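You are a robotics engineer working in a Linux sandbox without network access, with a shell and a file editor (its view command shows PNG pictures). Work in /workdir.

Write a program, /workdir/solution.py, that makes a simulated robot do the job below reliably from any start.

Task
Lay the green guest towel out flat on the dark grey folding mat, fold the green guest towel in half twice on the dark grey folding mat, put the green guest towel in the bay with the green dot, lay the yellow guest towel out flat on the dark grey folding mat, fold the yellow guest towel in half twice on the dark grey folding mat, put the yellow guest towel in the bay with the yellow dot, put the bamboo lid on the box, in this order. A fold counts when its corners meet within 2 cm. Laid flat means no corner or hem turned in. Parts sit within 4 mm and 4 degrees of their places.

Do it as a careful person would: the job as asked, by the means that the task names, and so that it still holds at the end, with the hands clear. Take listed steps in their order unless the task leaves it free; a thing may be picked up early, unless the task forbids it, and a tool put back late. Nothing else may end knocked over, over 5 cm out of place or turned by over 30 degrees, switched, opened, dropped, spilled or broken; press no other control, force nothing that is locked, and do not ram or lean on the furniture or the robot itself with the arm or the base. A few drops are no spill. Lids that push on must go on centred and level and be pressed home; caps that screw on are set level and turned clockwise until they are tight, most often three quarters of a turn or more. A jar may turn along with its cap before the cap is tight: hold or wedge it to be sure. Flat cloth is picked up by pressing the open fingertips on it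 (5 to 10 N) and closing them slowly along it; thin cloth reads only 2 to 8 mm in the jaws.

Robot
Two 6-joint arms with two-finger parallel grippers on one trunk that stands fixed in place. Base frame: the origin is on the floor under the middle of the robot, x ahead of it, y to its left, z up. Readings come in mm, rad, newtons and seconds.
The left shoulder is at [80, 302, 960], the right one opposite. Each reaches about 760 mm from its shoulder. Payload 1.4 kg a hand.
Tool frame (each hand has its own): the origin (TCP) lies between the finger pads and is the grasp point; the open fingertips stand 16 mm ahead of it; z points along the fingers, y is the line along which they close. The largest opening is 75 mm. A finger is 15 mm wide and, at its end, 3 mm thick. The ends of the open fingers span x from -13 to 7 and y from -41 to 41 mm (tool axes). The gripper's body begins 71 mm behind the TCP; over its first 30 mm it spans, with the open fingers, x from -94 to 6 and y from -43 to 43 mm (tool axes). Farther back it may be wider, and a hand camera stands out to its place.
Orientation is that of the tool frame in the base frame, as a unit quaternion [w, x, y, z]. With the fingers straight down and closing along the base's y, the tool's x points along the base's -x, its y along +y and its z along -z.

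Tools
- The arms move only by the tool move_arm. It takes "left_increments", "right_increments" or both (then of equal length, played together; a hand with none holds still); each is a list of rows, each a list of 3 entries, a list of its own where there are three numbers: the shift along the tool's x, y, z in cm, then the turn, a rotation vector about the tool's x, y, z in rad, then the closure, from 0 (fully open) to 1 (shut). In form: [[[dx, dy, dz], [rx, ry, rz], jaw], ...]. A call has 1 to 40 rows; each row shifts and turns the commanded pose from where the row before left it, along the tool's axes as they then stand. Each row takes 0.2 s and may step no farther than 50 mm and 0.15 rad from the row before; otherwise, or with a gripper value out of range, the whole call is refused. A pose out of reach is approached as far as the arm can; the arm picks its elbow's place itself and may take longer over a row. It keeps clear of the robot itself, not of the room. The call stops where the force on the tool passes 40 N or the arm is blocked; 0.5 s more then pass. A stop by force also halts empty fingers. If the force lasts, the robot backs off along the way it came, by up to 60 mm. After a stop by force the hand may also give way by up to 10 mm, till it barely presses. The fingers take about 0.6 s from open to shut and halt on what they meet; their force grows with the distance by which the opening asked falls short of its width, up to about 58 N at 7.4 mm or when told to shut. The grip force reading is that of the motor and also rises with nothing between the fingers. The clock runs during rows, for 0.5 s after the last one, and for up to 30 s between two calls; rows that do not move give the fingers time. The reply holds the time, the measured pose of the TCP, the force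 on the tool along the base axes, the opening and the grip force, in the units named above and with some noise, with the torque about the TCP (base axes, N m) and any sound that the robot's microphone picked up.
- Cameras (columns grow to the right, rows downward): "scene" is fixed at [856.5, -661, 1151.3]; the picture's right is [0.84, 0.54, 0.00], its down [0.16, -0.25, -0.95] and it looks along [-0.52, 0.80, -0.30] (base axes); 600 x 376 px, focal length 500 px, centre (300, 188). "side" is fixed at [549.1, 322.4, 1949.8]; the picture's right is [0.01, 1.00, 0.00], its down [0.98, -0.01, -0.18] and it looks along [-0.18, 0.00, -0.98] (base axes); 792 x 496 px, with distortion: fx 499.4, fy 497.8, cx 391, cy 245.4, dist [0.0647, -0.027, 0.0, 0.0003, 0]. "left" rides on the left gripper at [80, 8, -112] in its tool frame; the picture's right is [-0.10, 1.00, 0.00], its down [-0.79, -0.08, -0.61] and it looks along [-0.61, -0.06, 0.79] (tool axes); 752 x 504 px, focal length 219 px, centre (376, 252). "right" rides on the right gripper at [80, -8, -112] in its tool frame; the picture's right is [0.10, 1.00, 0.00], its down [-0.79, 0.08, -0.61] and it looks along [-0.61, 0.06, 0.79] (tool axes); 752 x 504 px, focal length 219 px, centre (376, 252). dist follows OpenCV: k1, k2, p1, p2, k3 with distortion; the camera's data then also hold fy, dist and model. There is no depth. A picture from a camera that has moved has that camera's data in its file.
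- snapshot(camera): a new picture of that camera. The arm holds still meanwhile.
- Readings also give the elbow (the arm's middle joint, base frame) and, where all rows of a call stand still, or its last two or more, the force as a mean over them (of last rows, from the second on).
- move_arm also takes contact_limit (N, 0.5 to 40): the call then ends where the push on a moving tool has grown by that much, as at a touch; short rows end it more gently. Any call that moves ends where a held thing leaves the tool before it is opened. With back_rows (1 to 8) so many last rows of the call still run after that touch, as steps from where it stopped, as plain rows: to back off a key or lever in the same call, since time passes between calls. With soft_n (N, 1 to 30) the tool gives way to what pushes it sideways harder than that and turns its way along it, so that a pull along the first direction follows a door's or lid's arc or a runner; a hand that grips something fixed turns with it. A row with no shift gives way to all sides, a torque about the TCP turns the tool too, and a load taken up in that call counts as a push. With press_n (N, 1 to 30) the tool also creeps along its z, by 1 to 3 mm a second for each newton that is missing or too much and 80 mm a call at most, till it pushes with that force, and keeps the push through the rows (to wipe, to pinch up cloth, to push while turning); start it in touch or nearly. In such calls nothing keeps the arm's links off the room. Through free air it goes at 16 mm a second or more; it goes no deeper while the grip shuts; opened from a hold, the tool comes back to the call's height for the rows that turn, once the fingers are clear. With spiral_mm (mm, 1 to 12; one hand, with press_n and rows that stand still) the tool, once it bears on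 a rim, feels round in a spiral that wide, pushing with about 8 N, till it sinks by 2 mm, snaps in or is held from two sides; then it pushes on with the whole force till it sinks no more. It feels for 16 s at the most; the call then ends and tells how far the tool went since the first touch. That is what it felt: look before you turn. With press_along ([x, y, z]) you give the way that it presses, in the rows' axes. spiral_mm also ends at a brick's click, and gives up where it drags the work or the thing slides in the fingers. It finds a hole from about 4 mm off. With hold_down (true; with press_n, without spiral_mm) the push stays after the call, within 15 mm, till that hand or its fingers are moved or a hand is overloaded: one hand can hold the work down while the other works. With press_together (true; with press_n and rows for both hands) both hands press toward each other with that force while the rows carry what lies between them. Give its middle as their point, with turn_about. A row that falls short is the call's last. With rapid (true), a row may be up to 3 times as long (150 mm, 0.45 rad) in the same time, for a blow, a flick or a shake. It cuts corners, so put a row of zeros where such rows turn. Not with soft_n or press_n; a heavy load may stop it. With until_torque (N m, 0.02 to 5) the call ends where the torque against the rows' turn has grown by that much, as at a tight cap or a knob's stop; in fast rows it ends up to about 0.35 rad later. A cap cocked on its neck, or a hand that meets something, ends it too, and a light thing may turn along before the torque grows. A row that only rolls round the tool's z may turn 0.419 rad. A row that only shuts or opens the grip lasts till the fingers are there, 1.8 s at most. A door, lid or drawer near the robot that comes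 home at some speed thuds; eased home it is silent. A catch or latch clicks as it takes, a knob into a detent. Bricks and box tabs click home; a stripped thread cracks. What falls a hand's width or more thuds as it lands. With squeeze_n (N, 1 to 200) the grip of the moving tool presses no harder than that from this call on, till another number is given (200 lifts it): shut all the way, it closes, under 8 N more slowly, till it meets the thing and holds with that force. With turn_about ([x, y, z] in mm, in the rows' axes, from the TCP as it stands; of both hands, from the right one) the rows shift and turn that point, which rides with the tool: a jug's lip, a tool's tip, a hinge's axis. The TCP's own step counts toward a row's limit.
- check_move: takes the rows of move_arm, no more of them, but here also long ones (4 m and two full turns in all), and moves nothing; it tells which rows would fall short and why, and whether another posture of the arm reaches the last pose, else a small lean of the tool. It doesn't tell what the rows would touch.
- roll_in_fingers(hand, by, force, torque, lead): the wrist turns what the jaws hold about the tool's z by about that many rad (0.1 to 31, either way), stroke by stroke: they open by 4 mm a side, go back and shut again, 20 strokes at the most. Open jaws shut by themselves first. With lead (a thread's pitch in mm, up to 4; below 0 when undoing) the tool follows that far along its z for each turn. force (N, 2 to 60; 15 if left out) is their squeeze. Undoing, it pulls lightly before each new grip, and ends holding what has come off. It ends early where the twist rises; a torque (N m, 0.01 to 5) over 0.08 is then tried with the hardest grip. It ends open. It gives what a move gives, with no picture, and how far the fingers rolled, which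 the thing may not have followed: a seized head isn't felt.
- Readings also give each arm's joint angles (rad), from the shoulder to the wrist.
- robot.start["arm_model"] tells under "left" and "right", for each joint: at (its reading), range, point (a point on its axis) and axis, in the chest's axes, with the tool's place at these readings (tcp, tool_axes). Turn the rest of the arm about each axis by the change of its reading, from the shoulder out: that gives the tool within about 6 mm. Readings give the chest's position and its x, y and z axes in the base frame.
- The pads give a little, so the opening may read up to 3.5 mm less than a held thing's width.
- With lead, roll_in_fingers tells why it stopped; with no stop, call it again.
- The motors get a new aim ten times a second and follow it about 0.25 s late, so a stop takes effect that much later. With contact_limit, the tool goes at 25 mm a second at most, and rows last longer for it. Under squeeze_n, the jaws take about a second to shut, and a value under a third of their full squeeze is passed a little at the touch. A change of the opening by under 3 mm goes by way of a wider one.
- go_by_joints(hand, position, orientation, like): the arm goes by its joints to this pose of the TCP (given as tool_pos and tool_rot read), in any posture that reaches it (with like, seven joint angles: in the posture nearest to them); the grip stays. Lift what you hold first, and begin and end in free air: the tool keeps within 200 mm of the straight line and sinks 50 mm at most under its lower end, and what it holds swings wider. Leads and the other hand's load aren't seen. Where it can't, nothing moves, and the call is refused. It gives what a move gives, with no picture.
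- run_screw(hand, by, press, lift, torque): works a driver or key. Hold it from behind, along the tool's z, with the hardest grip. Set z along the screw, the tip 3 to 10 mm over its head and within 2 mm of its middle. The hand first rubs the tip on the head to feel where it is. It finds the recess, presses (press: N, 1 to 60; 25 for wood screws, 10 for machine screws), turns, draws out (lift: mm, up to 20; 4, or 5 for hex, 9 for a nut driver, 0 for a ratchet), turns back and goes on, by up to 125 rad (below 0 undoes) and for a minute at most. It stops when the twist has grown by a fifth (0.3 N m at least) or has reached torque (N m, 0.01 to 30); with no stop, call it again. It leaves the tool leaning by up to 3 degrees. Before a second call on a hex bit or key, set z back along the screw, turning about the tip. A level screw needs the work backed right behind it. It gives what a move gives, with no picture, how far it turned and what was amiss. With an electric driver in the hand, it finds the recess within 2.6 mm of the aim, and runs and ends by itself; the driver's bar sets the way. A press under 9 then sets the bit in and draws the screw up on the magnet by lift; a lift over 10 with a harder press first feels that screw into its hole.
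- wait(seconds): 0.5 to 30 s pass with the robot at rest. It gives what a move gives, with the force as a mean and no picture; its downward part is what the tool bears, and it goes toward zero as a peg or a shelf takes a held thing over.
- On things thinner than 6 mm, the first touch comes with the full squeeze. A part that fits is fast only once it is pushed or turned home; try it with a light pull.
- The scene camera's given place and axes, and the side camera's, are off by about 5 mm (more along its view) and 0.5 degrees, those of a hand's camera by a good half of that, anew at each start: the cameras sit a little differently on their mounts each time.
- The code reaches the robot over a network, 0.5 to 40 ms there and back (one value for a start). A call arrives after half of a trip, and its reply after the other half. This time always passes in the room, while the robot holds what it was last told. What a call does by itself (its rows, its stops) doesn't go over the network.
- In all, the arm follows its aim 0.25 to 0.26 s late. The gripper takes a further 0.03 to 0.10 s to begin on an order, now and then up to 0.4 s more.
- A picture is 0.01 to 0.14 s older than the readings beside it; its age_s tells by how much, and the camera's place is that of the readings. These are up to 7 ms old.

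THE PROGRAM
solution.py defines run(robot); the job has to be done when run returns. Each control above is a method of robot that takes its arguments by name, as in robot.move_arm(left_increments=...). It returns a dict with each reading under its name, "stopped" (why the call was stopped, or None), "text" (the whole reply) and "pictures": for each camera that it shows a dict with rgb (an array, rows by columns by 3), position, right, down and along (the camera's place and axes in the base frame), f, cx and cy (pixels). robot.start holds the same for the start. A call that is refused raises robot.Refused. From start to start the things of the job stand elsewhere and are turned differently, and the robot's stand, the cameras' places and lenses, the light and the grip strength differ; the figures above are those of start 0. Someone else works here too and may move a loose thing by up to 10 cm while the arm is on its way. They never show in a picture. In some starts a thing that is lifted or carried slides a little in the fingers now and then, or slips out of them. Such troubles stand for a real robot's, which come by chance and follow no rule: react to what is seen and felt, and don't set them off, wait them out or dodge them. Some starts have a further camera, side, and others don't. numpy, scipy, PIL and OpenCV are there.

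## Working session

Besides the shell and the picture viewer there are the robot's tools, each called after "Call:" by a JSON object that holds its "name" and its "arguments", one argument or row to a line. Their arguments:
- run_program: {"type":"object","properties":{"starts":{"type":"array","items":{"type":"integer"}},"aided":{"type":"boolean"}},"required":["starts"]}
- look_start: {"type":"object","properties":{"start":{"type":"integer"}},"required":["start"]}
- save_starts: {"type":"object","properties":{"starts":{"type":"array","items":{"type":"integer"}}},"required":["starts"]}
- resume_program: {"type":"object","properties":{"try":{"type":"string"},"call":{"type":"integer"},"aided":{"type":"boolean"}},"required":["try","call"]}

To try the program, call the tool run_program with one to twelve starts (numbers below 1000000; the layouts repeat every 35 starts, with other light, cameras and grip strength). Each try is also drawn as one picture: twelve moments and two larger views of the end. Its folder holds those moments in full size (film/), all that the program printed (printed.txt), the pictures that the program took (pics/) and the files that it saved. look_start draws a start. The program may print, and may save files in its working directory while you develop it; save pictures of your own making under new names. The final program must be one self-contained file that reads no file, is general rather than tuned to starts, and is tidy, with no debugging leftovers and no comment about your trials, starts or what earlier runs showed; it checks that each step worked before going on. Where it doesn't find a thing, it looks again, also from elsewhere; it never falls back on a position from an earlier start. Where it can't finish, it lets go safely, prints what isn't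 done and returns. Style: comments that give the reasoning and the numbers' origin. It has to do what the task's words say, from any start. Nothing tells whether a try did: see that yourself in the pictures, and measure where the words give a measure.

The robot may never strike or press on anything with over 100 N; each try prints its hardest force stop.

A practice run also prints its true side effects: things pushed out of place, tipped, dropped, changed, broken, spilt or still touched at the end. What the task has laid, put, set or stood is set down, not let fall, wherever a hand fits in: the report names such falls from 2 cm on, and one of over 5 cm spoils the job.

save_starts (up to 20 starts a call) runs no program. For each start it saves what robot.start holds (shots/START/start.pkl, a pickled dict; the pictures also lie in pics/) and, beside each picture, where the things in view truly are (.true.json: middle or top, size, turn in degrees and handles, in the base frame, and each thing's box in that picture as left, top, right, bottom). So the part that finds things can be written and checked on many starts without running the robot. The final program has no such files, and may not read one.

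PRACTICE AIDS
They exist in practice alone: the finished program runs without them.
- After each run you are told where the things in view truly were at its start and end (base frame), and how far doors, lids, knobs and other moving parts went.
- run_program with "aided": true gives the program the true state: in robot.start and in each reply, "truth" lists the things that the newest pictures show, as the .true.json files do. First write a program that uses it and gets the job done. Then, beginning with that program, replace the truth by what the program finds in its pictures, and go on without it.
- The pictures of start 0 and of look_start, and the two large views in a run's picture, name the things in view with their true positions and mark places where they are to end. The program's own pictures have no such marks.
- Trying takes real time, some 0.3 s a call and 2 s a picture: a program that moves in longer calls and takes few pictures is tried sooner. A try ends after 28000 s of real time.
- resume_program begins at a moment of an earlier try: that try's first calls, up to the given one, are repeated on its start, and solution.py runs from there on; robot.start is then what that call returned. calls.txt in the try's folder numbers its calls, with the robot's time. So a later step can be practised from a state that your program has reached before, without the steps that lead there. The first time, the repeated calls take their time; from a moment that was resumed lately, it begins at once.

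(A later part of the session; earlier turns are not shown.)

```bash
cd /workdir; cat src/b_cam.py src/c_clear.py
```

```text
# ---------------------------------------------------------------------------------------------
# Pictures
# ---------------------------------------------------------------------------------------------

class View:
    """A picture and the camera that took it. log holds the logarithm of the colours: ratios of
    colours, which shading leaves alone, are differences there. Pixels hidden by the hand are NaN."""

    def __init__(self, picture):
        self.p = vec(*picture["position"])
        self.R = Rotation.from_matrix(np.array([picture["right"], picture["down"], picture["along"]]).T).as_matrix()
        self.focal = vec(picture["f"], picture.get("fy", picture["f"]))
        self.centre = vec(picture["cx"], picture["cy"]) - 0.5
        self.distortion = picture.get("dist")
        self.log = np.log(np.asarray(picture["rgb"], np.float32)[..., :3] + 4)

    def pixels(self, points):
        c = (points - self.p) @ self.R
        u = c[..., :2] / np.maximum(c[..., 2:], 1e-3)
        if self.distortion is not None:
            k1, k2, _, _, k3 = self.distortion        # the tangential terms stay below a tenth of a pixel
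            r = np.minimum((u * u).sum(-1, keepdims=True), 1.5)
            u = u * (1 + r * (k1 + r * (k2 + r * k3)))
        return np.clip(u * self.focal + self.centre, -9000, 9000)

    def sample(self, pixels):
        """Log colours at an (n, m, 2) array of pixels."""
        pixels = pixels.astype(np.float32)
        return cv2.remap(self.log, pixels[..., 0], pixels[..., 1], cv2.INTER_LINEAR, borderValue=(np.nan,) * 3)

    def moved(self, change, pivot):
        """The same picture with the camera shifted, and turned about pivot."""
        other = copy.copy(self)
        turn = rot(change[3:])
        other.p, other.R = pivot + turn @ (self.p - pivot) + change[:3], turn @ self.R
        return other

    def hide(self, hulls):
        """Blank the convex bodies with these corner points."""
        mask = np.zeros(self.log.shape[:2], np.uint8)
        for points in hulls:
            points = points[(points - self.p) @ self.R[:, 2] > 5]
            if len(points) > 2:
                cv2.fillConvexPoly(mask, cv2.convexHull(self.pixels(points).astype(np.int32)), 1)
        self.log[cv2.dilate(mask, np.ones((9, 9), np.uint8)) > 0] = np.nan

    def without(self, blocks):
        other = copy.copy(self)
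        other.log = self.log.copy()
        other.hide([block.corners() for block in blocks])
        return other


def hand_hulls(p, R, width):
    """Corner points of the two wedge-shaped fingers and of the gripper's body."""
    wedge = vec((7, -1, 18), (-13, -1, 18), (7, 5, 18), (-13, 5, 18), (8, -1, -71), (8, 26, -60),
                (8, 26, -75), (-94, 26, -60), (-94, -1, -60)) + (0, width / 2, 0)
    body = vec(*[(x, y, z) for x in (8, -94) for y in (-46, 46) for z in (-62, -135)])
    return [points @ R.T + p for points in (wedge, wedge * (1, -1, 1), body)]


def ramp(values, low, high):
    """0 up to low, 1 from high on; low may be the greater."""
    return np.clip((values - low) / (high - low), 0, 1)


def tints(colours):
    """Lightness, and how much greener and bluer than red. Against the mat, the table is (0.5, 0.13, 0.16),
    the green towel (0, 0.22, 0), the yellow one (0.25, -0.17, -0.77) and bamboo (0.4, -0.23, -0.7)."""
    return colours.mean(-1), colours[..., 1] - colours[..., 0], colours[..., 2] - colours[..., 0]


def bamboo(colours):
    """1 for bamboo (and the yellow towel), 0 for grey, blue, green and red."""
    return ramp(colours[..., 1] - colours[..., 2], 0.03, 0.45) * ramp(tints(colours)[1], 0.2, 0.05)


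def green(colours):
    _, greener, bluer = tints(colours)
    return ramp(np.minimum(greener + 0.09, greener - bluer), 0.02, 0.21)       # sheen takes 0.1 off the green


class Outline:
    """Straight edges of a known thing, sampled every 10 mm, each with the kind of edge it is."""

    def __init__(self, lines):
        samples = []
        for a, b, kind in lines:
            a, b = vec(*a), vec(*b)
            count = max(1, int(np.linalg.norm(b - a) / 10))
            samples += [(a + (b - a) * (k + 0.5) / count, unit(b - a), kind) for k in range(count)]
        self.points, self.along, self.kinds = (np.array(column) for column in zip(*samples))

    def placed(self, p, R):
        other = copy.copy(self)
        other.points, other.along = self.points @ R.T + p, self.along @ R.T
        return other


def rectangle(half_x, half_y, z, kind):
    """Anticlockwise, so that the outside lies to the right of each edge."""
    corners = [(-half_x, -half_y, z), (half_x, -half_y, z), (half_x, half_y, z), (-half_x, half_y, z)]
    return [(corners[k - 1], corners[k], kind) for k in range(4)]


MAT_EDGE, MAT_LINE, BAMBOO_EDGE = range(3)
MAT_OUTLINE = Outline(rectangle(*MAT, 0, MAT_EDGE)
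                      + [((t * MAT[0], 15 - MAT[1], 0), (t * MAT[0], MAT[1] - 15, 0), MAT_LINE) for t in (-.5, 0, .5)]
                      + [((15 - MAT[0], t * MAT[1], 0), (MAT[0] - 15, t * MAT[1], 0), MAT_LINE) for t in (-.5, 0, .5)])


def edge_strength(profiles, kinds):
    """How much each place along each profile (inside to outside) looks like its kind of edge; 1 is a clear one."""
    def shifted(k):
        return profiles[:, 4 + k:profiles.shape[1] - 4 + k]

    def light(k):
        return shifted(k).mean(2)

    inside, outside = (shifted(-2) + shifted(-3)) / 2, (shifted(2) + shifted(3)) / 2
    change = outside - inside
    bluer, greener = change[..., 2] - change[..., 0], change[..., 1] - change[..., 0]
    grey = (np.abs(inside[..., 2] - inside[..., 0] - 0.05) < 0.25) & \
           (np.abs(inside[..., 1] - (inside[..., 0] + inside[..., 2]) / 2) < 0.12)
    # The table is lighter than the mat and some 0.15 bluer; the printed lines are a tenth lighter.
    border = (light(1) - light(-1)) / 0.2 * grey * np.clip((bluer - 0.02) / 0.06, 0, 1) * \
             (bluer < 0.45) * (greener > 0.02) * (greener < 0.35)
    line = (light(0) - np.maximum(inside.mean(2), outside.mean(2))) / 0.06 * grey * (np.abs(change).max(2) < 0.1)
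    rim = (bamboo(shifted(-1)) - bamboo(shifted(1))) * 1.5 * (bamboo(inside) > 0.6) * (bamboo(outside) < 0.4)
    return np.maximum(np.nan_to_num(np.choose(kinds[:, None], [border, line, rim])), 0)


def edge_search(view, outline, pivot, reach):
    """Edge strengths up to reach pixels to either side of each sample, and how a change of the camera moves it."""
    u = view.pixels(outline.points)
    rows, columns = view.log.shape[:2]
    seen = ((outline.points - view.p) @ view.R[:, 2] > 40) & (u > -reach).all(1) & (u < (columns + reach, rows + reach)).all(1)
    if seen.sum() < 5:
        return None
    points, along, u = outline.points[seen], outline.along[seen], u[seen]
    tangent = view.pixels(points + 5 * along) - view.pixels(points - 5 * along)
    normal = tangent[:, ::-1] * (-1, 1) / np.maximum(np.linalg.norm(tangent, axis=1), 1e-6)[:, None]
    normal[((view.pixels(points + np.cross(along, UP)) - u) * normal).sum(1) < 0] *= -1
    across = np.arange(-reach - 4, reach + 5)
    grid = (u[:, None, None] + normal[:, None, None] * across[:, None, None]
            + tangent[:, None, None] * np.linspace(-0.5, 0.5, 7)[:, None])
    profiles = view.sample(grid.reshape(len(u), -1, 2)).reshape(len(u), len(across), 7, 3).mean(2)
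    slopes = np.stack([((view.moved(d, pivot).pixels(points) - u) * normal).sum(1) / d.sum()
                       for d in np.diag([0.1] * 3 + [1e-3] * 3)], 1)
    return edge_strength(profiles, outline.kinds[seen]), slopes, outline.kinds[seen]


def align(view, outline, pivot, expected, covariance):
    """The change of the camera's pose that lays the outline onto its edges in the picture.

    Random changes drawn from the prior are scored first, in ever narrower windows, then a robust least
    squares fit finishes. Returns the change, its information matrix and the number of samples that fit.
    """
    prior, root = np.linalg.inv(covariance), np.linalg.cholesky(covariance)
    draws = np.random.default_rng(0).normal(size=(3000, 6)) @ root.T
    draws[0] = 0
    change = expected.copy()
    for reach, share, blur in ((60, 1.0, 4), (30, 0.45, 2), (14, 0.2, 1)):
        found = edge_search(view.moved(change, pivot), outline, pivot + change[:3], reach)
        if found is None:
            return expected, prior, 0
        strength, slopes, kinds = found
        strength = np.minimum(strength, 1) * np.where(kinds == MAT_LINE, 0.4, 1)[:, None]
        strength = ndimage.gaussian_filter1d(ndimage.maximum_filter1d(strength, 2 * blur + 1, axis=1), blur / 1.5, axis=1)
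        places = np.clip(np.rint(share * draws @ slopes.T + reach).astype(int), 0, 2 * reach)
        off = change + share * draws - expected
        scores = strength[np.arange(len(strength)), places].sum(1) - 0.5 * ((off @ prior) * off).sum(1)
        change = change + share * draws[scores.argmax()]
    for reach in (7, 4, 3, 3):
        found = edge_search(view.moved(change, pivot), outline, pivot + change[:3], reach)
        if found is None:
            return expected, prior, 0
        strength, slopes, _ = found
        k = strength[:, 1:-1].argmax(1) + 1
        before, peak, after = (strength[np.arange(len(k)), k + j] for j in (-1, 0, 1))
        offsets = k - reach + np.clip((before - after) / np.minimum(2 * (before + after - 2 * peak), -1e-6), -0.5, 0.5)
        trust = np.minimum(peak, 1) * (peak > 0.35) * (peak >= np.maximum(before, after))
        step = np.zeros(6)
        for _ in range(8):
            misses = offsets - slopes @ step
            weights = trust / (1 + (5 * misses / reach) ** 2) / 0.7 ** 2        # an edge is good to 0.7 px
            information = slopes.T @ (slopes * weights[:, None])
            step = np.linalg.solve(information + prior, slopes.T @ (weights * offsets) - prior @ (change - expected))
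        change = np.r_[change[:3] + step[:3], rotvec(rot(step[3:]) @ rot(change[3:]))]
    return change, information + 1e-3 * prior, int(((trust > 0) & (np.abs(misses) < 1)).sum())


def placed_view(arm, view, mat):
    """The arm's view with its camera placed truly; what it shows of the mat also refines the arm's errors."""
    pivot = arm.reading[0]
    terms = arm.error_terms(*arm.reading)
    change = terms @ arm.errors
    covariance = terms @ np.linalg.inv(arm.information) @ terms.T + np.diag(vec(1.5, 1.5, 1.5, .005, .005, .005) ** 2)
    fitted, information, view.fits = align(view, MAT_OUTLINE.placed(mat.p, mat.R), pivot, change, covariance)
    if view.fits >= 40:
        change = fitted
        arm.learn(terms, fitted, information)
    return view.moved(change, pivot)


# ---------------------------------------------------------------------------------------------
# Clearance
# ---------------------------------------------------------------------------------------------

BEAM_FRONT, BEAM_TOP = 170.0, 866.0       # the robot's own beam with its margin, as check_move reports it


class Block:
    """An upright block on the table: middle, turn, half sizes, and the height of its top."""

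    def __init__(self, middle, yaw, half, top):
        self.p, self.yaw, self.R, self.half, self.top = at(middle, TABLE), yaw, rot(UP * yaw), vec(*half), top

    def local(self, points):
        return (points - self.p) @ self.R

    def point(self, x, y, z=0.0):
        return self.p + self.R @ vec(x, y, z)

    def covers(self, points, margin=0.0):
        return (np.abs(self.local(points)[..., :2]) <= self.half + margin).all(-1)

    def corners(self):
        return np.array([self.point(*(self.half * (x, y)), z) for x in (-1, 1) for y in (-1, 1) for z in (0, self.top - TABLE)])

    def gap(self, points):
        """Distance from the nearest of the points; negative inside."""
        over = np.c_[np.abs(self.local(points)[:, :2]) - self.half, points[:, 2] - self.top]
        return float((np.linalg.norm(np.maximum(over, 0), axis=1) + np.minimum(over.max(1), 0)).min())


def hand_points(p, R, width):
    """Points on the outside of the fingers, the gripper's body and the camera."""
    t = np.linspace(0, 1, 7)[:, None]
    wedge = np.vstack([(1 - t) * (x0, 3, 16) + t * (x1, 24, -60) for x0, x1 in ((7, 7), (-3, -44), (-13, -94))])
    wedge[:, 1] += width / 2
    camera = Arm.CAMERA + vec((20, 0, 0), (0, 25, 0), (0, -25, 0), (-35, 0, 0))
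    return np.vstack([wedge, wedge * (1, -1, 1), camera]) @ R.T + p


def camera_height(p, R):
    """Over the table; the camera's housing reaches some 20 mm round its middle."""
    return (p + R @ Arm.CAMERA)[2] - 20 - TABLE


def arm_balls(arm, p, R):
    """The hand, wrist and forearm as a row of balls: their middles and radii."""
    elbow, hinge, wrist = arm.chain(p, R)[0][2:5]
    hand = vec((-3, 0, 0), (-20, 0, -35), (-15, 20, -75), (-15, -20, -75), (-68, 20, -75), (-68, -20, -75),
               (-44, 0, -125), (30, 0, -112), Arm.CAMERA) @ R.T + p
    forearm = [hinge + (elbow - hinge) * t for t in (0, 0.3, 0.6)]
    return np.vstack([hand, wrist, forearm]), vec(25, 38, 44, 44, 44, 44, 38, 15, 29, 48, 50, 42, 42)


def arms_gap(first, second):
    """Free distance between two sets of balls."""
    return float((np.linalg.norm(first[0][:, None] - second[0], axis=2) - first[1][:, None] - second[1]).min())


def clears_beam(p, R, width):
    points = hand_points(p, R, width)
    return not ((points[:, 0] < BEAM_FRONT) & (points[:, 2] < BEAM_TOP)).any()


def touching(spot, R, height=0.0):
    """The TCP's place when the fingertips are this high over a spot of the table."""
    return at(spot, TABLE + height) - R[:, 2] * TIP


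def can_stand(arm, p, R, blocks, width, push=0.0):
    """Whether the hand reaches this pose and the one 25 mm over it, clear of the beam and the blocks."""
    error = arm.tool_error(p, R)
    return (all(arm.chain(*nudged(p + UP * rise, R, -error))[2] > 0.1 for rise in (0, 25))
            and all(block.gap(hand_points(p, R, width)) > 4 for block in blocks)
            and clears_beam(*arm.command_for(p, R, push), width))


def level_lean(arm, spot, yaw, blocks, width, lean=0.0, height=0.0):
    """The lean, as near to the given one as can be, with which both fingertips stand on a spot; else None.

    The hand leans about its closing line only, which keeps the tips level. Past 0.75 rad the camera would
    come down on the table.
    """
    leans = sorted(np.arange(-0.45, 0.76, 0.075), key=lambda angle: abs(angle - lean))
    for angle in leans:
        R = facing(yaw, angle)
        p = touching(spot, R, height)
        if arm.chain(p, R)[2] > 0 and can_stand(arm, p, R, blocks, width, PINCH_PUSH):
            return angle
    return None


# ---------------------------------------------------------------------------------------------
# Moving
# ---------------------------------------------------------------------------------------------

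class Way:
    """A waypoint. What is left out stays as it was; width is the opening in mm, push in N."""

    def __init__(self, p=None, R=None, width=None, push=None):
        self.p, self.R, self.width, self.push = p, R, width, push

    def after(self, last):
        return Way(*(old if new is None else new for new, old in zip(vars(self).values(), vars(last).values())))

    def toward(self, end, t):
        return Way(self.p + (end.p - self.p) * t, self.R @ rot(rotvec(self.R.T @ end.R) * t),
                   self.width + (end.width - self.width) * t, self.push + (end.push - self.push) * t)


def commands_along(arm, path):
    """The commands that take an arm along a path of true poses, the first of which is its present one."""
    return [Way(*arm.command, path[0].width, 0)] + [Way(*arm.command_for(way.p, way.R, way.push), way.width, 0)
                                                    for way in path[1:]]


def row(here, there):
    """The row of move_arm that leads from one command to the next."""
    return [(here.R.T @ (there.p - here.p) / 10).tolist(), rotvec(here.R.T @ there.R).tolist(),
            float(np.clip(1 - there.width / OPEN, 0, 1))]


class Body:
    """Moves both arms along waypoints given as true poses, and takes their pictures."""

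    blocks = ()

    def __init__(self, robot):
        self.robot = robot
        self.reply = robot.start
        self.left, self.right = self.arms = [Arm(name, robot.start) for name in HANDS]

    def other(self, arm):
        return self.right if arm is self.left else self.left

    def plan(self, ways, step=45.0, rows=1):
        """One pose per row for each arm; each leg takes at least so many rows (0.2 s each) of at most step mm."""
        ways = {arm: way if isinstance(way, list) else [way] for arm, way in ways.items()}
        paths = {arm: [Way(*arm.goal, OPEN * (1 - arm.jaw), arm.push)] for arm in ways}
        for leg in range(max(map(len, ways.values()))):
            ends = {arm: (way[leg] if leg < len(way) else Way()).after(paths[arm][-1]) for arm, way in ways.items()}
            count = int(np.ceil(max(max(rows, np.linalg.norm(end.p - paths[arm][-1].p) / step,
                                        np.linalg.norm(rotvec(paths[arm][-1].R.T @ end.R)) / max(0.135, step / 333))
                                    for arm, end in ends.items())))
            for arm, end in ends.items():
                paths[arm] += [paths[arm][-1].toward(end, (k + 1) / count) for k in range(count)]
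        for arm, path in paths.items():
            for way in path[1:]:
                way.R = arm.leaned(way.p, way.R, room=0.05)
            gaps = [min([camera_height(way.p, way.R)] + [block.gap(hand_points(way.p, way.R, way.width))
                                                         for block in self.blocks]) for way in path]
            if min(gaps[1:]) < min(0, gaps[0] - 1):
                raise Trouble(f"the {arm.name} hand would hit something")
        gaps = [arms_gap(*(arm_balls(arm, paths[arm][k].p, paths[arm][k].R) if arm in paths else arm_balls(arm, *arm.goal)
                           for arm in self.arms)) for k in range(len(next(iter(paths.values()))))]
        if min(gaps[1:]) < min(-4, gaps[0] - 3):
            raise Trouble("the arms would meet")
        return paths

    def allows(self, ways):
        """Whether these waypoints keep clear of the things on the table and, as the robot says, of the robot."""
        try:
            self.plan(ways)
            rows = {}
            for arm, path in self.plan(ways, step=150).items():
                path = commands_along(arm, path)
                rows[arm.name + "_increments"] = [row(a, b) for a, b in zip(path, path[1:])]
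            return "would fall short" not in self.robot.check_move(**rows)["text"]
        except (Trouble, self.robot.Refused):
            return False

    def move(self, ways, step=45.0, rows=1, rest=0, **options):
        """ways: {arm: Way or list of Ways}, played together; rest rows follow for the arms to come to a stand."""
        paths = self.plan(ways, step, rows)
        for arm, path in paths.items():
            if np.linalg.norm(path[-1].p - path[0].p) > 100:
                arm.trim = np.zeros(6)
        self.play({arm: commands_along(arm, path) for arm, path in paths.items()}, rest, options)
        for arm, path in paths.items():
            arm.goal, arm.push = (path[-1].p, path[-1].R), path[-1].push

    def settle(self, arms, tolerance=1.5):
        """Friction leaves a hand up to a centimetre off its goal: add what is missing to the command."""
        for _ in range(5):
            misses = {arm: np.r_[arm.goal[0] - arm.pose[0], rotvec(arm.goal[1] @ arm.pose[1].T)] for arm in arms}
            misses = {arm: miss for arm, miss in misses.items()
                      if np.linalg.norm(miss[:3]) > tolerance or np.linalg.norm(miss[3:]) > 0.015 * tolerance}
            if not misses:
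                return
            for arm, miss in misses.items():
                arm.trim = np.clip(arm.trim + miss, *np.outer((-1, 1), (30, 30, 30, 0.1, 0.1, 0.1)))
            self.move({arm: Way() for arm in misses})

    def play(self, commands, rest, options):
        """Send commanded poses as rows, split where they exceed a row's 50 mm or 0.15 rad."""
        rows = {arm: [] for arm in commands}
        for k in range(1, len(next(iter(commands.values())))):
            legs = {arm: path[k - 1:k + 1] for arm, path in commands.items()}
            parts = int(np.ceil(max(max(np.linalg.norm(b.p - a.p) / 49.5, np.linalg.norm(rotvec(a.R.T @ b.R)) / 0.148, 1)
                                    for a, b in legs.values())))
            for arm, (a, b) in legs.items():
                rows[arm] += [row(a.toward(b, part / parts), a.toward(b, (part + 1) / parts)) for part in range(parts)]
        for arm in rows:
            rows[arm] += [[[0, 0, 0], [0, 0, 0], rows[arm][-1][2]]] * rest
        for first in range(0, len(next(iter(rows.values()))), 40):
            self.call("move_arm", **{arm.name + "_increments": r[first:first + 40] for arm, r in rows.items()}, **options)
            for arm in rows:
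                arm.jaw = rows[arm][first:first + 40][-1][2]
            why = self.reply["stopped"] or ("as far as the arm can" in self.reply["text"] and "out of reach")
            if why:
                self.call("move_arm", **{arm.name + "_increments": [[[0, 0, 0], [0, 0, 0], arm.jaw]] * 2 for arm in rows})
                for arm in rows:
                    arm.resync()
                raise Trouble(f"a move ended early: {why}")
        for arm, path in commands.items():
            arm.command = path[-1].p, path[-1].R

    def call(self, control, **arguments):
        try:
            self.reply = getattr(self.robot, control)(**arguments)
        except self.robot.Refused as refusal:
            raise Trouble(f"refused: {refusal}") from None
        for arm in self.arms:
            arm.read(self.reply)

    def hand_view(self, arm, picture=None):
        """A picture of the arm's camera, with its own hand and the other arm blanked."""
        view = View(picture or self.robot.snapshot(camera=arm.name)["pictures"][arm.name])
        other = self.other(arm)
        corners = np.vstack([np.eye(3), -np.eye(3)]) * 1.4
        view.hide(hand_hulls(*arm.reading, arm.width) + hand_hulls(*other.reading, other.width)
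                  + [middle + radius * corners for middle, radius in zip(*arm_balls(other, *other.reading))])
        return view
```

```bash
cd /workdir; cat src/d_find.py src/e_cloth.py src/f_look.py
```

```text
# ---------------------------------------------------------------------------------------------
# Finding things
# ---------------------------------------------------------------------------------------------

class Map:
    """A square-celled grid on a level plane; rows run along the block's x, columns along its y."""

    def __init__(self, block, cell):
        self.block, self.cell = block, cell
        x, y = (np.arange(-half, half + cell / 2, cell) for half in block.half)
        self.points = at(block.p, block.top) + x[:, None, None] * block.R[:, 0] + y[:, None] * block.R[:, 1]

    def colours(self, view):
        return view.sample(view.pixels(self.points))

    def place(self, cells):
        """Base-frame points of (row, column) pairs."""
        return self.points[0, 0] + self.cell * np.asarray(cells, float) @ self.block.R[:, :2].T

    def cells(self, points):
        return (points - self.points[0, 0]) @ self.block.R[:, :2] / self.cell

    def read(self, image, points):
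        return ndimage.map_coordinates(image, np.moveaxis(self.cells(points), -1, 0), order=1, mode="nearest")


def best_rectangle(grid, inside, around, half, yaws, band=25.0):
    """The rectangle that gathers the most of inside within it and of around in a band round it."""
    reach = int((np.hypot(*half) + band) / grid.cell) + 1
    cells = np.mgrid[-reach:reach + 1, -reach:reach + 1].transpose(1, 2, 0) * grid.cell
    best = -np.inf, None, None
    for yaw in yaws:
        beyond = (np.abs(cells @ (grid.block.R.T @ rot(UP * yaw))[:2, :2]) - half).max(2)
        within = ramp(beyond, grid.cell / 2, -grid.cell / 2)
        score = sum(cv2.filter2D(np.float32(image), -1, np.float32(weights), borderType=cv2.BORDER_CONSTANT)
                    for image, weights in ((inside, within), (around, ramp(beyond - band, grid.cell / 2, -grid.cell / 2) - within))) / within.sum()
        if score.max() > best[0]:
            best = float(score.max()), grid.points.reshape(-1, 3)[score.argmax()], yaw
    return best


def shifted(image, offset):
    """The image as seen from offset (rows, columns) further on."""
    return cv2.warpAffine(image, vec((1, 0, -offset[1]), (0, 1, -offset[0])), image.shape[1::-1], borderValue=(np.nan,) * 3)


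def find_mat(views):
    """The mat's rough pose, and the share of its border that supports it.

    A hand camera's place is not yet known to better than 25 mm on the table, so each edge may be that far off.
    """
    grid = Map(Block(vec(450, 50), 0, (450, 700), TABLE), 4.0)
    count = 24
    evidence = np.zeros((count,) + grid.points.shape[:2], np.float32)
    for view in views:
        colours = cv2.GaussianBlur(grid.colours(view), (3, 3), 0.6)
        for k in range(count):
            step = heading(2 * np.pi * k / count)[:2]
            inside = shifted(colours, -2 * step)
            light, greener, bluer = tints(shifted(colours, 2 * step) - inside)
            edge = ramp(light, 0.1, 0.25) * ramp(greener, 0.03, 0.08) * ramp(bluer, 0.04, 0.1) * (bluer < 0.3)
            edge = np.nan_to_num(edge * (np.abs(tints(inside)[2] - 0.05) < 0.2) * (np.abs(tints(inside)[1] - 0.03) < 0.13))
            straight = np.nan_to_num(np.mean([shifted(edge, step[::-1] * (t, -t)) for t in range(-6, 7, 2)], 0)) ** 2
            evidence[k] += cv2.GaussianBlur(cv2.dilate(straight, np.ones((5, 5))), (0, 0), 3) / len(views)
    evidence = np.sqrt(evidence)
    best = 0, None
    for yaw in np.radians(np.arange(-75, 76, 1.5)):
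        outline = Outline(rectangle(*MAT, 0, MAT_EDGE)).placed(np.zeros(3), rot(UP * yaw))
        score = np.mean([np.nan_to_num(shifted(evidence[round(bearing(np.cross(along, UP)) * count / (2 * np.pi)) % count],
                                               np.rint(point[:2] / grid.cell)))
                         for point, along in zip(outline.points[1::3], outline.along[1::3])], 0)
        if score.max() > best[0]:
            best = float(score.max()), Block(grid.points.reshape(-1, 3)[score.argmax()], yaw, MAT, TABLE)
    return best[::-1]


def find_case(views, area, top, without=(), flat=False):
    """The rough pose of a bamboo rectangle of the box's size, and its score (1 at best).

    The walls of the box seem to lean differently in each view, so only what all views take for bamboo counts;
    for the flat lid it is what most of them do.
    """
    grid = Map(Block(area.p, area.yaw, area.half, top), 4.0)
    colours = [cv2.GaussianBlur(grid.colours(view), (3, 3), 0.6) for view in views]
    wood = np.ma.masked_invalid([np.maximum(bamboo(c), 0.6 * green(c)) for c in colours])
    wood = (np.ma.median(wood, 0) if flat else wood.min(0)).filled(np.nan)
    inside, around = np.nan_to_num(2 * wood - 1), np.nan_to_num(0.5 - wood)
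    for block in without:
        inside[block.covers(grid.points, -20)] = -1
    score, middle, yaw = best_rectangle(grid, inside, around, CASE, area.yaw + np.radians(np.arange(-90, 90, 3)))
    return Block(middle, yaw, CASE, top), score


def refine_case(views, case, foot, spread=10.0):
    """Fit the outline of the box or the lid to its edges. Returns it with its uncertainty in mm.

    A side that faces the camera ends at its foot, one that faces away at its top.
    """
    covariance = np.diag(vec(spread, spread, 0.01, 1e-4, 1e-4, spread / 200) ** 2)
    for view in views:
        eye = case.local(view.p)
        lines = []
        for a, b, kind in rectangle(*case.half, 0, BAMBOO_EDGE):
            faces = np.cross(np.subtract(b, a), UP) @ (eye - a) > 0
            lines.append((at(a, (foot if faces else case.top) - TABLE), at(b, (foot if faces else case.top) - TABLE), kind))
        change, information, fits = align(view, Outline(lines).placed(case.p, case.R), case.p, np.zeros(6), covariance)
        if fits >= 12:
            case = Block(case.p - change[:3], case.yaw - change[5], case.half, case.top)
            # Views differ by about a millimetre, however many edges they show.
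            blur = np.diag(vec(1, 1, 1, 0.004, 0.004, 0.004) ** 2)
            covariance = np.linalg.inv(np.linalg.inv(covariance) + np.linalg.inv(np.linalg.inv(information) + blur))
    return case, float(np.sqrt(np.linalg.eigvalsh(covariance[:2, :2]).max()))


def green_dots(views, case):
    """How much of a green dot shows in the middle of either half of a case, from -x to +x."""
    dots = []
    for x in (-BAY, BAY):
        grid = Map(Block(case.point(x, 0), case.yaw, (45, 45), BOX_FLOOR), 3.0)
        dots.append(max(np.nansum(green(grid.colours(view))) * 9 / (np.pi * 25 ** 2) for view in views))
    return dots


# ---------------------------------------------------------------------------------------------
# The towel's outline
# ---------------------------------------------------------------------------------------------

SPACING = 2.0       # mm between the points of an outline


def line_through(points):
    """A point and the direction of the best line, pointing from the first point to the last, and the scatter."""
    middle = points.mean(0)
    _, spread, axes = np.linalg.svd(points - middle, full_matrices=False)
    return middle, axes[0] * np.sign(axes[0] @ (points[-1] - points[0])), spread[1] / np.sqrt(len(points))


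def crossing(first, second):
    (p, d), (q, e) = first[:2], second[:2]
    return p + d * np.cross(q - p, e)[2] / np.cross(d, e)[2]


class Corner:
    """A point of the outline that juts out: one of the towel's own corners, or just the end of a fold."""

    def __init__(self, shape, index, reach):
        self.index = index
        sides = [line_through(shape.at(index + way * np.arange(3, max(7, min(20, room - 2)))))
                 for way, room in zip((-1, 1), reach)]
        self.angle = float(np.arccos(np.clip(sides[0][1] @ sides[1][1], -1, 1)))
        self.inward = unit(sides[0][1] + sides[1][1])
        self.tip = crossing(*sides) if 0.3 < self.angle < 2.8 else shape.at(index)
        self.blunt = float(np.linalg.norm(shape.at(index + np.arange(-5, 6)) - self.tip, axis=1).min())
        if self.blunt > 8:
            self.tip = shape.at(index)
        self.wavy = max(side[2] for side in sides)
        fan = np.array([self.tip + rot(UP * turn * self.angle) @ self.inward * radius
                        for radius in (14, 20, 26, 32, 38, 44) for turn in (-0.25, -0.12, 0, 0.12, 0.25)])
        self.shading = float(np.std(shape.grid.read(shape.light, fan)))
        self.hidden = bool(shape.grid.read(shape.near_unseen, self.tip[None])[0] > 0.5)
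        self.odds = (np.exp(-((self.angle - 1.53) / 0.45) ** 2 - (self.blunt / 6) ** 2 - (self.wavy / 1.5) ** 2
                            - (self.shading / 0.15) ** 2) * (0.2 if self.hidden else 1))


class Shape:
    """A towel as seen from above: its outline, anticlockwise, and the corners of that."""

    def __init__(self, grid, cover, light):
        self.grid, self.light = grid, light
        self.near_unseen = np.float32(ndimage.binary_dilation(np.isnan(cover), iterations=int(10 / grid.cell)))
        cover = cv2.GaussianBlur(np.nan_to_num(cover), (0, 0), 1.2 / grid.cell)
        labels, count = ndimage.label(ndimage.binary_opening(cover > 0.5, iterations=2))
        sizes = np.bincount(labels.ravel())[1:] * grid.cell ** 2
        if not count or sizes.max() < 5000:
            raise Trouble("the towel is not in sight")
        self.mask = ndimage.binary_fill_holes(ndimage.binary_dilation(labels == sizes.argmax() + 1, iterations=3)
                                              & (cover > 0.5))
        self.area = self.mask.sum() * grid.cell ** 2
        self.middle = at(grid.place(ndimage.center_of_mass(self.mask)), TABLE)
        contours = cv2.findContours(np.uint8(self.mask), cv2.RETR_EXTERNAL, cv2.CHAIN_APPROX_NONE)[0]
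        points = grid.place(max(contours, key=len)[:, 0, ::-1])
        points[:, 2] = TABLE
        points = ndimage.gaussian_filter1d(points, 1.5 / grid.cell, axis=0, mode="wrap")
        if np.cross(points - self.middle, np.roll(points, -1, 0) - self.middle)[:, 2].sum() < 0:
            points = points[::-1]
        way = np.r_[0, np.cumsum(np.linalg.norm(np.roll(points, -1, 0) - points, axis=1))]
        self.outline = np.array([np.interp(np.arange(0, way[-1], SPACING), way[:-1], column, period=way[-1])
                                 for column in points.T]).T
        self.whole = grid.read(self.near_unseen, self.outline).mean() < 0.02
        self.turn = self.turning(8)
        peaks = np.flatnonzero((np.abs(self.turn) > 0.55)
                               & (np.abs(self.turn) == ndimage.maximum_filter1d(np.abs(self.turn), 13, mode="wrap")))
        gaps = (np.roll(peaks, -1) - peaks - 1) % len(self.outline) + 1
        self.corners = [Corner(self, peak, (gaps[k - 1], gaps[k])) for k, peak in enumerate(peaks) if self.turn[peak] > 0]

    def at(self, index):
        return self.outline[index % len(self.outline)]

    def turning(self, reach):
        before = self.outline - np.roll(self.outline, reach, 0)
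        after = np.roll(self.outline, -reach, 0) - self.outline
        return np.arctan2(np.cross(before, after)[:, 2], (before * after).sum(1))

    def square(self):
        """The four corners, anticlockwise, if the towel lies open with none turned in; else None."""
        corners = sorted(sorted(self.corners, key=lambda corner: -corner.odds)[:4], key=lambda corner: corner.index)
        if len(corners) < 4 or not self.whole or any(abs(c.angle - np.pi / 2) > 0.5 or c.blunt > 7 for c in corners):
            return None
        tips = np.array([corner.tip for corner in corners])
        sides = np.linalg.norm(tips - np.roll(tips, 1, 0), axis=1)
        spanned = np.cross(tips[2] - tips[0], tips[3] - tips[1])[2] / 2
        return tips if sides.min() > 0.75 * TOWEL and sides.max() < 1.08 * TOWEL and abs(self.area / spanned - 1) < 0.08 else None

    def sides(self, yaw):
        """The best line along each of four sides that face about yaw, then a quarter turn further, and so on."""
        normals = np.cross(np.roll(self.outline, -4, 0) - np.roll(self.outline, 4, 0), UP)
        lines = []
        for k in range(4):
            out = heading(yaw + k * np.pi / 2)
            facing_out = normals @ out > 0.85 * np.linalg.norm(normals, axis=1)
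            if facing_out.sum() < 20:
                raise Trouble("the towel has no four straight sides")
            points = self.outline[facing_out]
            lines.append(line_through(points[np.argsort(points @ np.cross(UP, out))][4:-4]))
        return lines

    def rectangle(self, yaw):
        """The outline as a block turned by about yaw, and how far (mm) it sticks out of that."""
        for _ in range(2):
            lines = self.sides(yaw)
            yaw += np.mean([wrap(bearing(line[1]) - yaw, np.pi / 2) for line in lines])
        front, left, back, right = (line[0] @ heading(yaw + k * np.pi / 2) for k, line in enumerate(lines))
        block = Block(rot(UP * yaw) @ vec(front - back, left - right, 0) / 2, yaw, ((front + back) / 2, (left + right) / 2), TABLE)
        return block, float((np.abs(block.local(self.outline)[:, :2]) - block.half).max())

    def hem(self, corner, way):
        """How many points the outline runs on from a corner (way: +1 or -1) without a kink."""
        count = 12
        while count * SPACING < TOWEL and abs(self.turn[(corner.index + way * count) % len(self.turn)]) < 0.5:
            count += 1
        return count


def cloth(colours, colour):
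    """1 for the towel of that colour (for yellow, bamboo too), 0 for the mat and the table."""
    return green(colours) if colour == "green" else ramp(colours[..., 1] - colours[..., 2], 0.1, 0.6)


def at_fingertip(arm, view, colour, blocks):
    """Whether the towel's colour fills the place just ahead of either fingertip."""
    view = view.without(blocks if colour == "yellow" else [])
    p, R = arm.pose
    patch = vec(*[(0, arm.width / 2 - inward, ahead) for inward in (0, 4, 8) for ahead in (30, 40, 50)])
    shares = np.nan_to_num(cloth(view.sample(view.pixels(np.array([patch, patch * (1, -1, 1)]) @ R.T + p)), colour))
    return bool(shares.mean(1).max() > 0.6)


def towel_shape(views, colour, area, blocks):
    """The outline of the towel of that colour within an area of the table. What lies higher seems to shift from
    view to view, so only what all views take for towel counts."""
    grid = Map(Block(area.p, area.yaw, area.half, TABLE + 5), 1.25)
    covers, lights = [], []
    for view in views:
        colours = grid.colours(view.without(blocks))
        light, greener, bluer = tints(colours)
        grey = (np.abs(greener - 0.03) < 0.1) & (np.abs(bluer - 0.05) < 0.15) & (light < np.nanmedian(light) + 0.1)
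        if grey.sum() > 2000:
            colours = colours - np.median(colours[grey], 0)       # the mat sets the white balance
        covers.append(cloth(colours, colour))
        lights.append(colours.mean(2))
    seen = np.maximum(np.isfinite(lights).sum(0), 1)
    return Shape(grid, np.fmin.reduce(covers), np.nansum(lights, 0) / seen)


# ---------------------------------------------------------------------------------------------
# Looking round
# ---------------------------------------------------------------------------------------------

def aside(arm):
    """Where a hand waits: high on its own side, out of the other one's way."""
    p = vec(270, 360 * arm.side, 1000)
    return Way(p, arm.downward(p, 0, 0.2))


class Watcher(Body):
    """Knows where the mat, the box, the lid and the towels are."""

    def __init__(self, robot):
        super().__init__(robot)
        self.mat = self.work = self.box = self.lid = None
        self.places, self.outlines = {}, {}
        self.obstacles = None

    @property
    def blocks(self):
        """What the hands must keep clear of."""
        return [block for block in (self.box, self.lid) if block] if self.obstacles is None else self.obstacles

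    @contextlib.contextmanager
    def among(self, blocks):
        """Keep clear of these blocks only, for a while."""
        self.obstacles = blocks
        try:
            yield
        finally:
            self.obstacles = None

    def look(self, arm):
        return placed_view(arm, self.hand_view(arm), self.mat)

    def get_bearings(self):
        """Find the mat, calibrate both arms on it, and find the box, the lid and the towels."""
        views = [self.hand_view(self.arms[HANDS.index(name)], picture) if name in HANDS else View(picture)
                 for name, picture in self.robot.start["pictures"].items()]
        for x, y, yaw in ((280, 200, -0.2), (280, 320, 0.5), (330, 130, -0.6)):
            self.move({arm: Way(p := vec(x, y * arm.side, 1020), arm.downward(p, yaw * arm.side, 0.3), OPEN)
                       for arm in self.arms}, rest=1)
            views += [self.hand_view(arm) for arm in self.arms]
            self.mat, support = find_mat(views)
            if support > 0.3:
                break
        else:
            raise Trouble("the mat was not found")
        self.work = self.choose_work()
        views = self.survey(self.work.p)
        # Unlike postures let the errors of the single joints be told apart.
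        for x, y, z, yaw, lean in ((-70, 130, 150, -1.3, 0.1), (30, 120, 190, -0.7, 0.5), (40, 160, 150, 0.3, 0.45),
                                   (-110, 230, 260, 0.3, 0.15)):
            self.move({arm: Way(p := arm.nearer(self.work.point(x, y * arm.side, z), 0.6),
                                arm.downward(p, self.work.yaw + yaw * arm.side, lean)) for arm in self.arms}, rest=1)
            views += [self.look(arm) for arm in self.arms]
        for side in (0, 1, -1):
            if side:
                views += self.survey(self.mat.point(0, 300 * side))
            with contextlib.suppress(Trouble):
                self.find_box_and_lid(views)
                break
        else:
            raise Trouble("the box and its lid were not found")
        for colour in COLOURS:
            self.places[colour] = self.mat.p
            with contextlib.suppress(Trouble):
                self.places[colour] = towel_shape(views[:2], colour, self.around_mat(), self.blocks).middle

    def around_mat(self):
        return Block(self.mat.p, self.mat.yaw, self.mat.half + (110, 90), TABLE)

    def choose_work(self, shun=None):
        """The square of the mat where each hand best reaches its side of a towel, away from the point shun."""
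        def cost(square):
            reach = max(dist(square.point(x, 100 * arm.side), arm.foot) for arm in self.arms for x in (-100, 100))
            near = square.corners()[:, 0].min()
            tight = sum(max(0, 45 - block.gap(square.corners())) for block in self.blocks)
            crowded = 0 if shun is None else max(0, 235 - np.abs(square.local(shun)).max())
            return reach + 2 * max(0, 295 - near) + 2 * tight + 1.5 * crowded

        return min((Block(self.mat.point(x, y), self.mat.yaw + turn, (TOWEL / 2, TOWEL / 2), TABLE)
                    for x in range(-40, 41, 10) for y in range(-105, 106, 10) for turn in (0, -np.pi / 2, np.pi / 2)), key=cost)

    def whole_table(self):
        return Block(self.mat.p, self.mat.yaw, self.mat.half + (200, 400), TABLE)

    def find_box_and_lid(self, views):
        """Both are bamboo rectangles of one size; the box is the one with a green dot on its floor."""
        guess = find_case(views, self.whole_table(), BOX_SEEN, [self.mat])[0]
        if max(green_dots(views, guess)) < 0.3:
            guess = find_case(views, self.whole_table(), BOX_SEEN, [self.mat, guess])[0]
        box = refine_case(views, Block(guess.p, guess.yaw, CASE, BOX_TOP), TABLE, 20)[0]
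        dots = green_dots(views, box)
        if max(dots) < 0.3:
            raise Trouble("the box with its dots was not found")
        self.box = Block(box.p, box.yaw + np.pi * (dots[1] > dots[0]), CASE, BOX_TOP)        # green lies toward -x
        self.lid = self.lid_in(views, self.whole_table(), 0, [self.mat, self.box])

    def box_in(self, views):
        """The box near where it was last seen; its dots may be covered by now."""
        area = Block(self.box.p, self.box.yaw, (330, 250), TABLE)
        guess, score = find_case(views, area, BOX_SEEN)
        if score < 0.6:
            raise Trouble("the box was not found")
        yaw = self.box.yaw + wrap(guess.yaw - self.box.yaw, np.pi)
        box, doubt = refine_case(views, Block(guess.p, yaw, CASE, BOX_TOP), TABLE, 12)
        self.note("box", box, score, doubt)
        if doubt > 2.5:
            raise Trouble("the box's edges were not found")
        return box

    def lid_in(self, views, area, rise, without):
        """The lid within an area; rise is the height of what it lies on."""
        guess, score = find_case(views, area, TABLE + rise + PLUG + PLATE, without, flat=True)
        lid, doubt = refine_case(views, guess, TABLE + rise + PLUG, 8)
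        self.note("lid", lid, score, doubt)
        if score < 0.55 or doubt > 2.5:
            raise Trouble("the lid was not found")
        return lid

    def survey(self, target, turn=0.0, close=False):
        """A picture by each hand, which shows 240 mm round the target (close: 150 mm) short of the fingers."""
        height, back = (900, 10) if close else (1045, 92)
        ways = {}
        for arm in self.arms:
            yaw = self.work.yaw + turn - 0.2 * arm.side
            p = at(target, height) - back * heading(yaw) + 115 * arm.side * heading(self.work.yaw + np.pi / 2)
            p = arm.nearer(vec(max(p[0], 270), p[1], p[2]), 0.45)
            ways[arm] = Way(p, arm.downward(p, yaw, 0.3), OPEN, 0)
        self.reach(ways)
        return [self.look(arm) for arm in self.arms]

    def route(self, ways, then=()):
        """Waypoints through free air to these poses, after which the poses in then can follow; None if there are none.

        A hand that has no part in it is put aside. The arms go at once if they pass each other, else one makes way.
        """
        ways = {arm: ways.get(arm) or aside(arm) for arm in self.arms}
        high = {arm: Way(at(arm.goal[0], max(arm.goal[0][2], 880))) for arm in self.arms}
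        routes = [{arm: [ways[arm]] for arm in self.arms}, {arm: [high[arm], ways[arm]] for arm in self.arms}]
        routes += [{arm: [high[arm], Way(), ways[arm], Way()], other: [high[other], aside(other), Way(), ways[other]]}
                   for arm, other in (self.arms, self.arms[::-1])]
        for route in routes:
            if self.allows({arm: route[arm] + [poses.get(arm, Way()) for poses in then] for arm in self.arms}):
                return route
        return None

    def reach(self, ways):
        route = self.route(ways)
        if route is None:
            raise Trouble("no free way for the arms")
        self.move(route, rest=1)

    def towel(self, colour, close=False):
        """The towel's outline. If part of it is hidden, it is looked at from elsewhere as well."""
        views, shape = [], None
        clinging = dict.fromkeys(self.arms, 0)
        for turn, fallback in ((0, self.places[colour]), (0.35, self.mat.point(0, 130)), (-0.35, self.mat.point(0, -130))):
            views += self.survey(shape.middle if shape else fallback, turn, close and not turn)
            for arm, view in zip(self.arms, views[-2:]):
                clinging[arm] += at_fingertip(arm, view, colour, self.blocks)
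                if clinging[arm] == 2:
                    raise Snag(arm)
            try:
                shape = towel_shape(views, colour, self.around_mat(), self.blocks)
            except Trouble:
                continue
            self.places[colour], self.outlines[colour] = shape.middle, shape.outline
            if turn or (shape.whole and not any(clinging.values())):
                return shape
        raise Trouble(f"the {colour} towel was not found")
```

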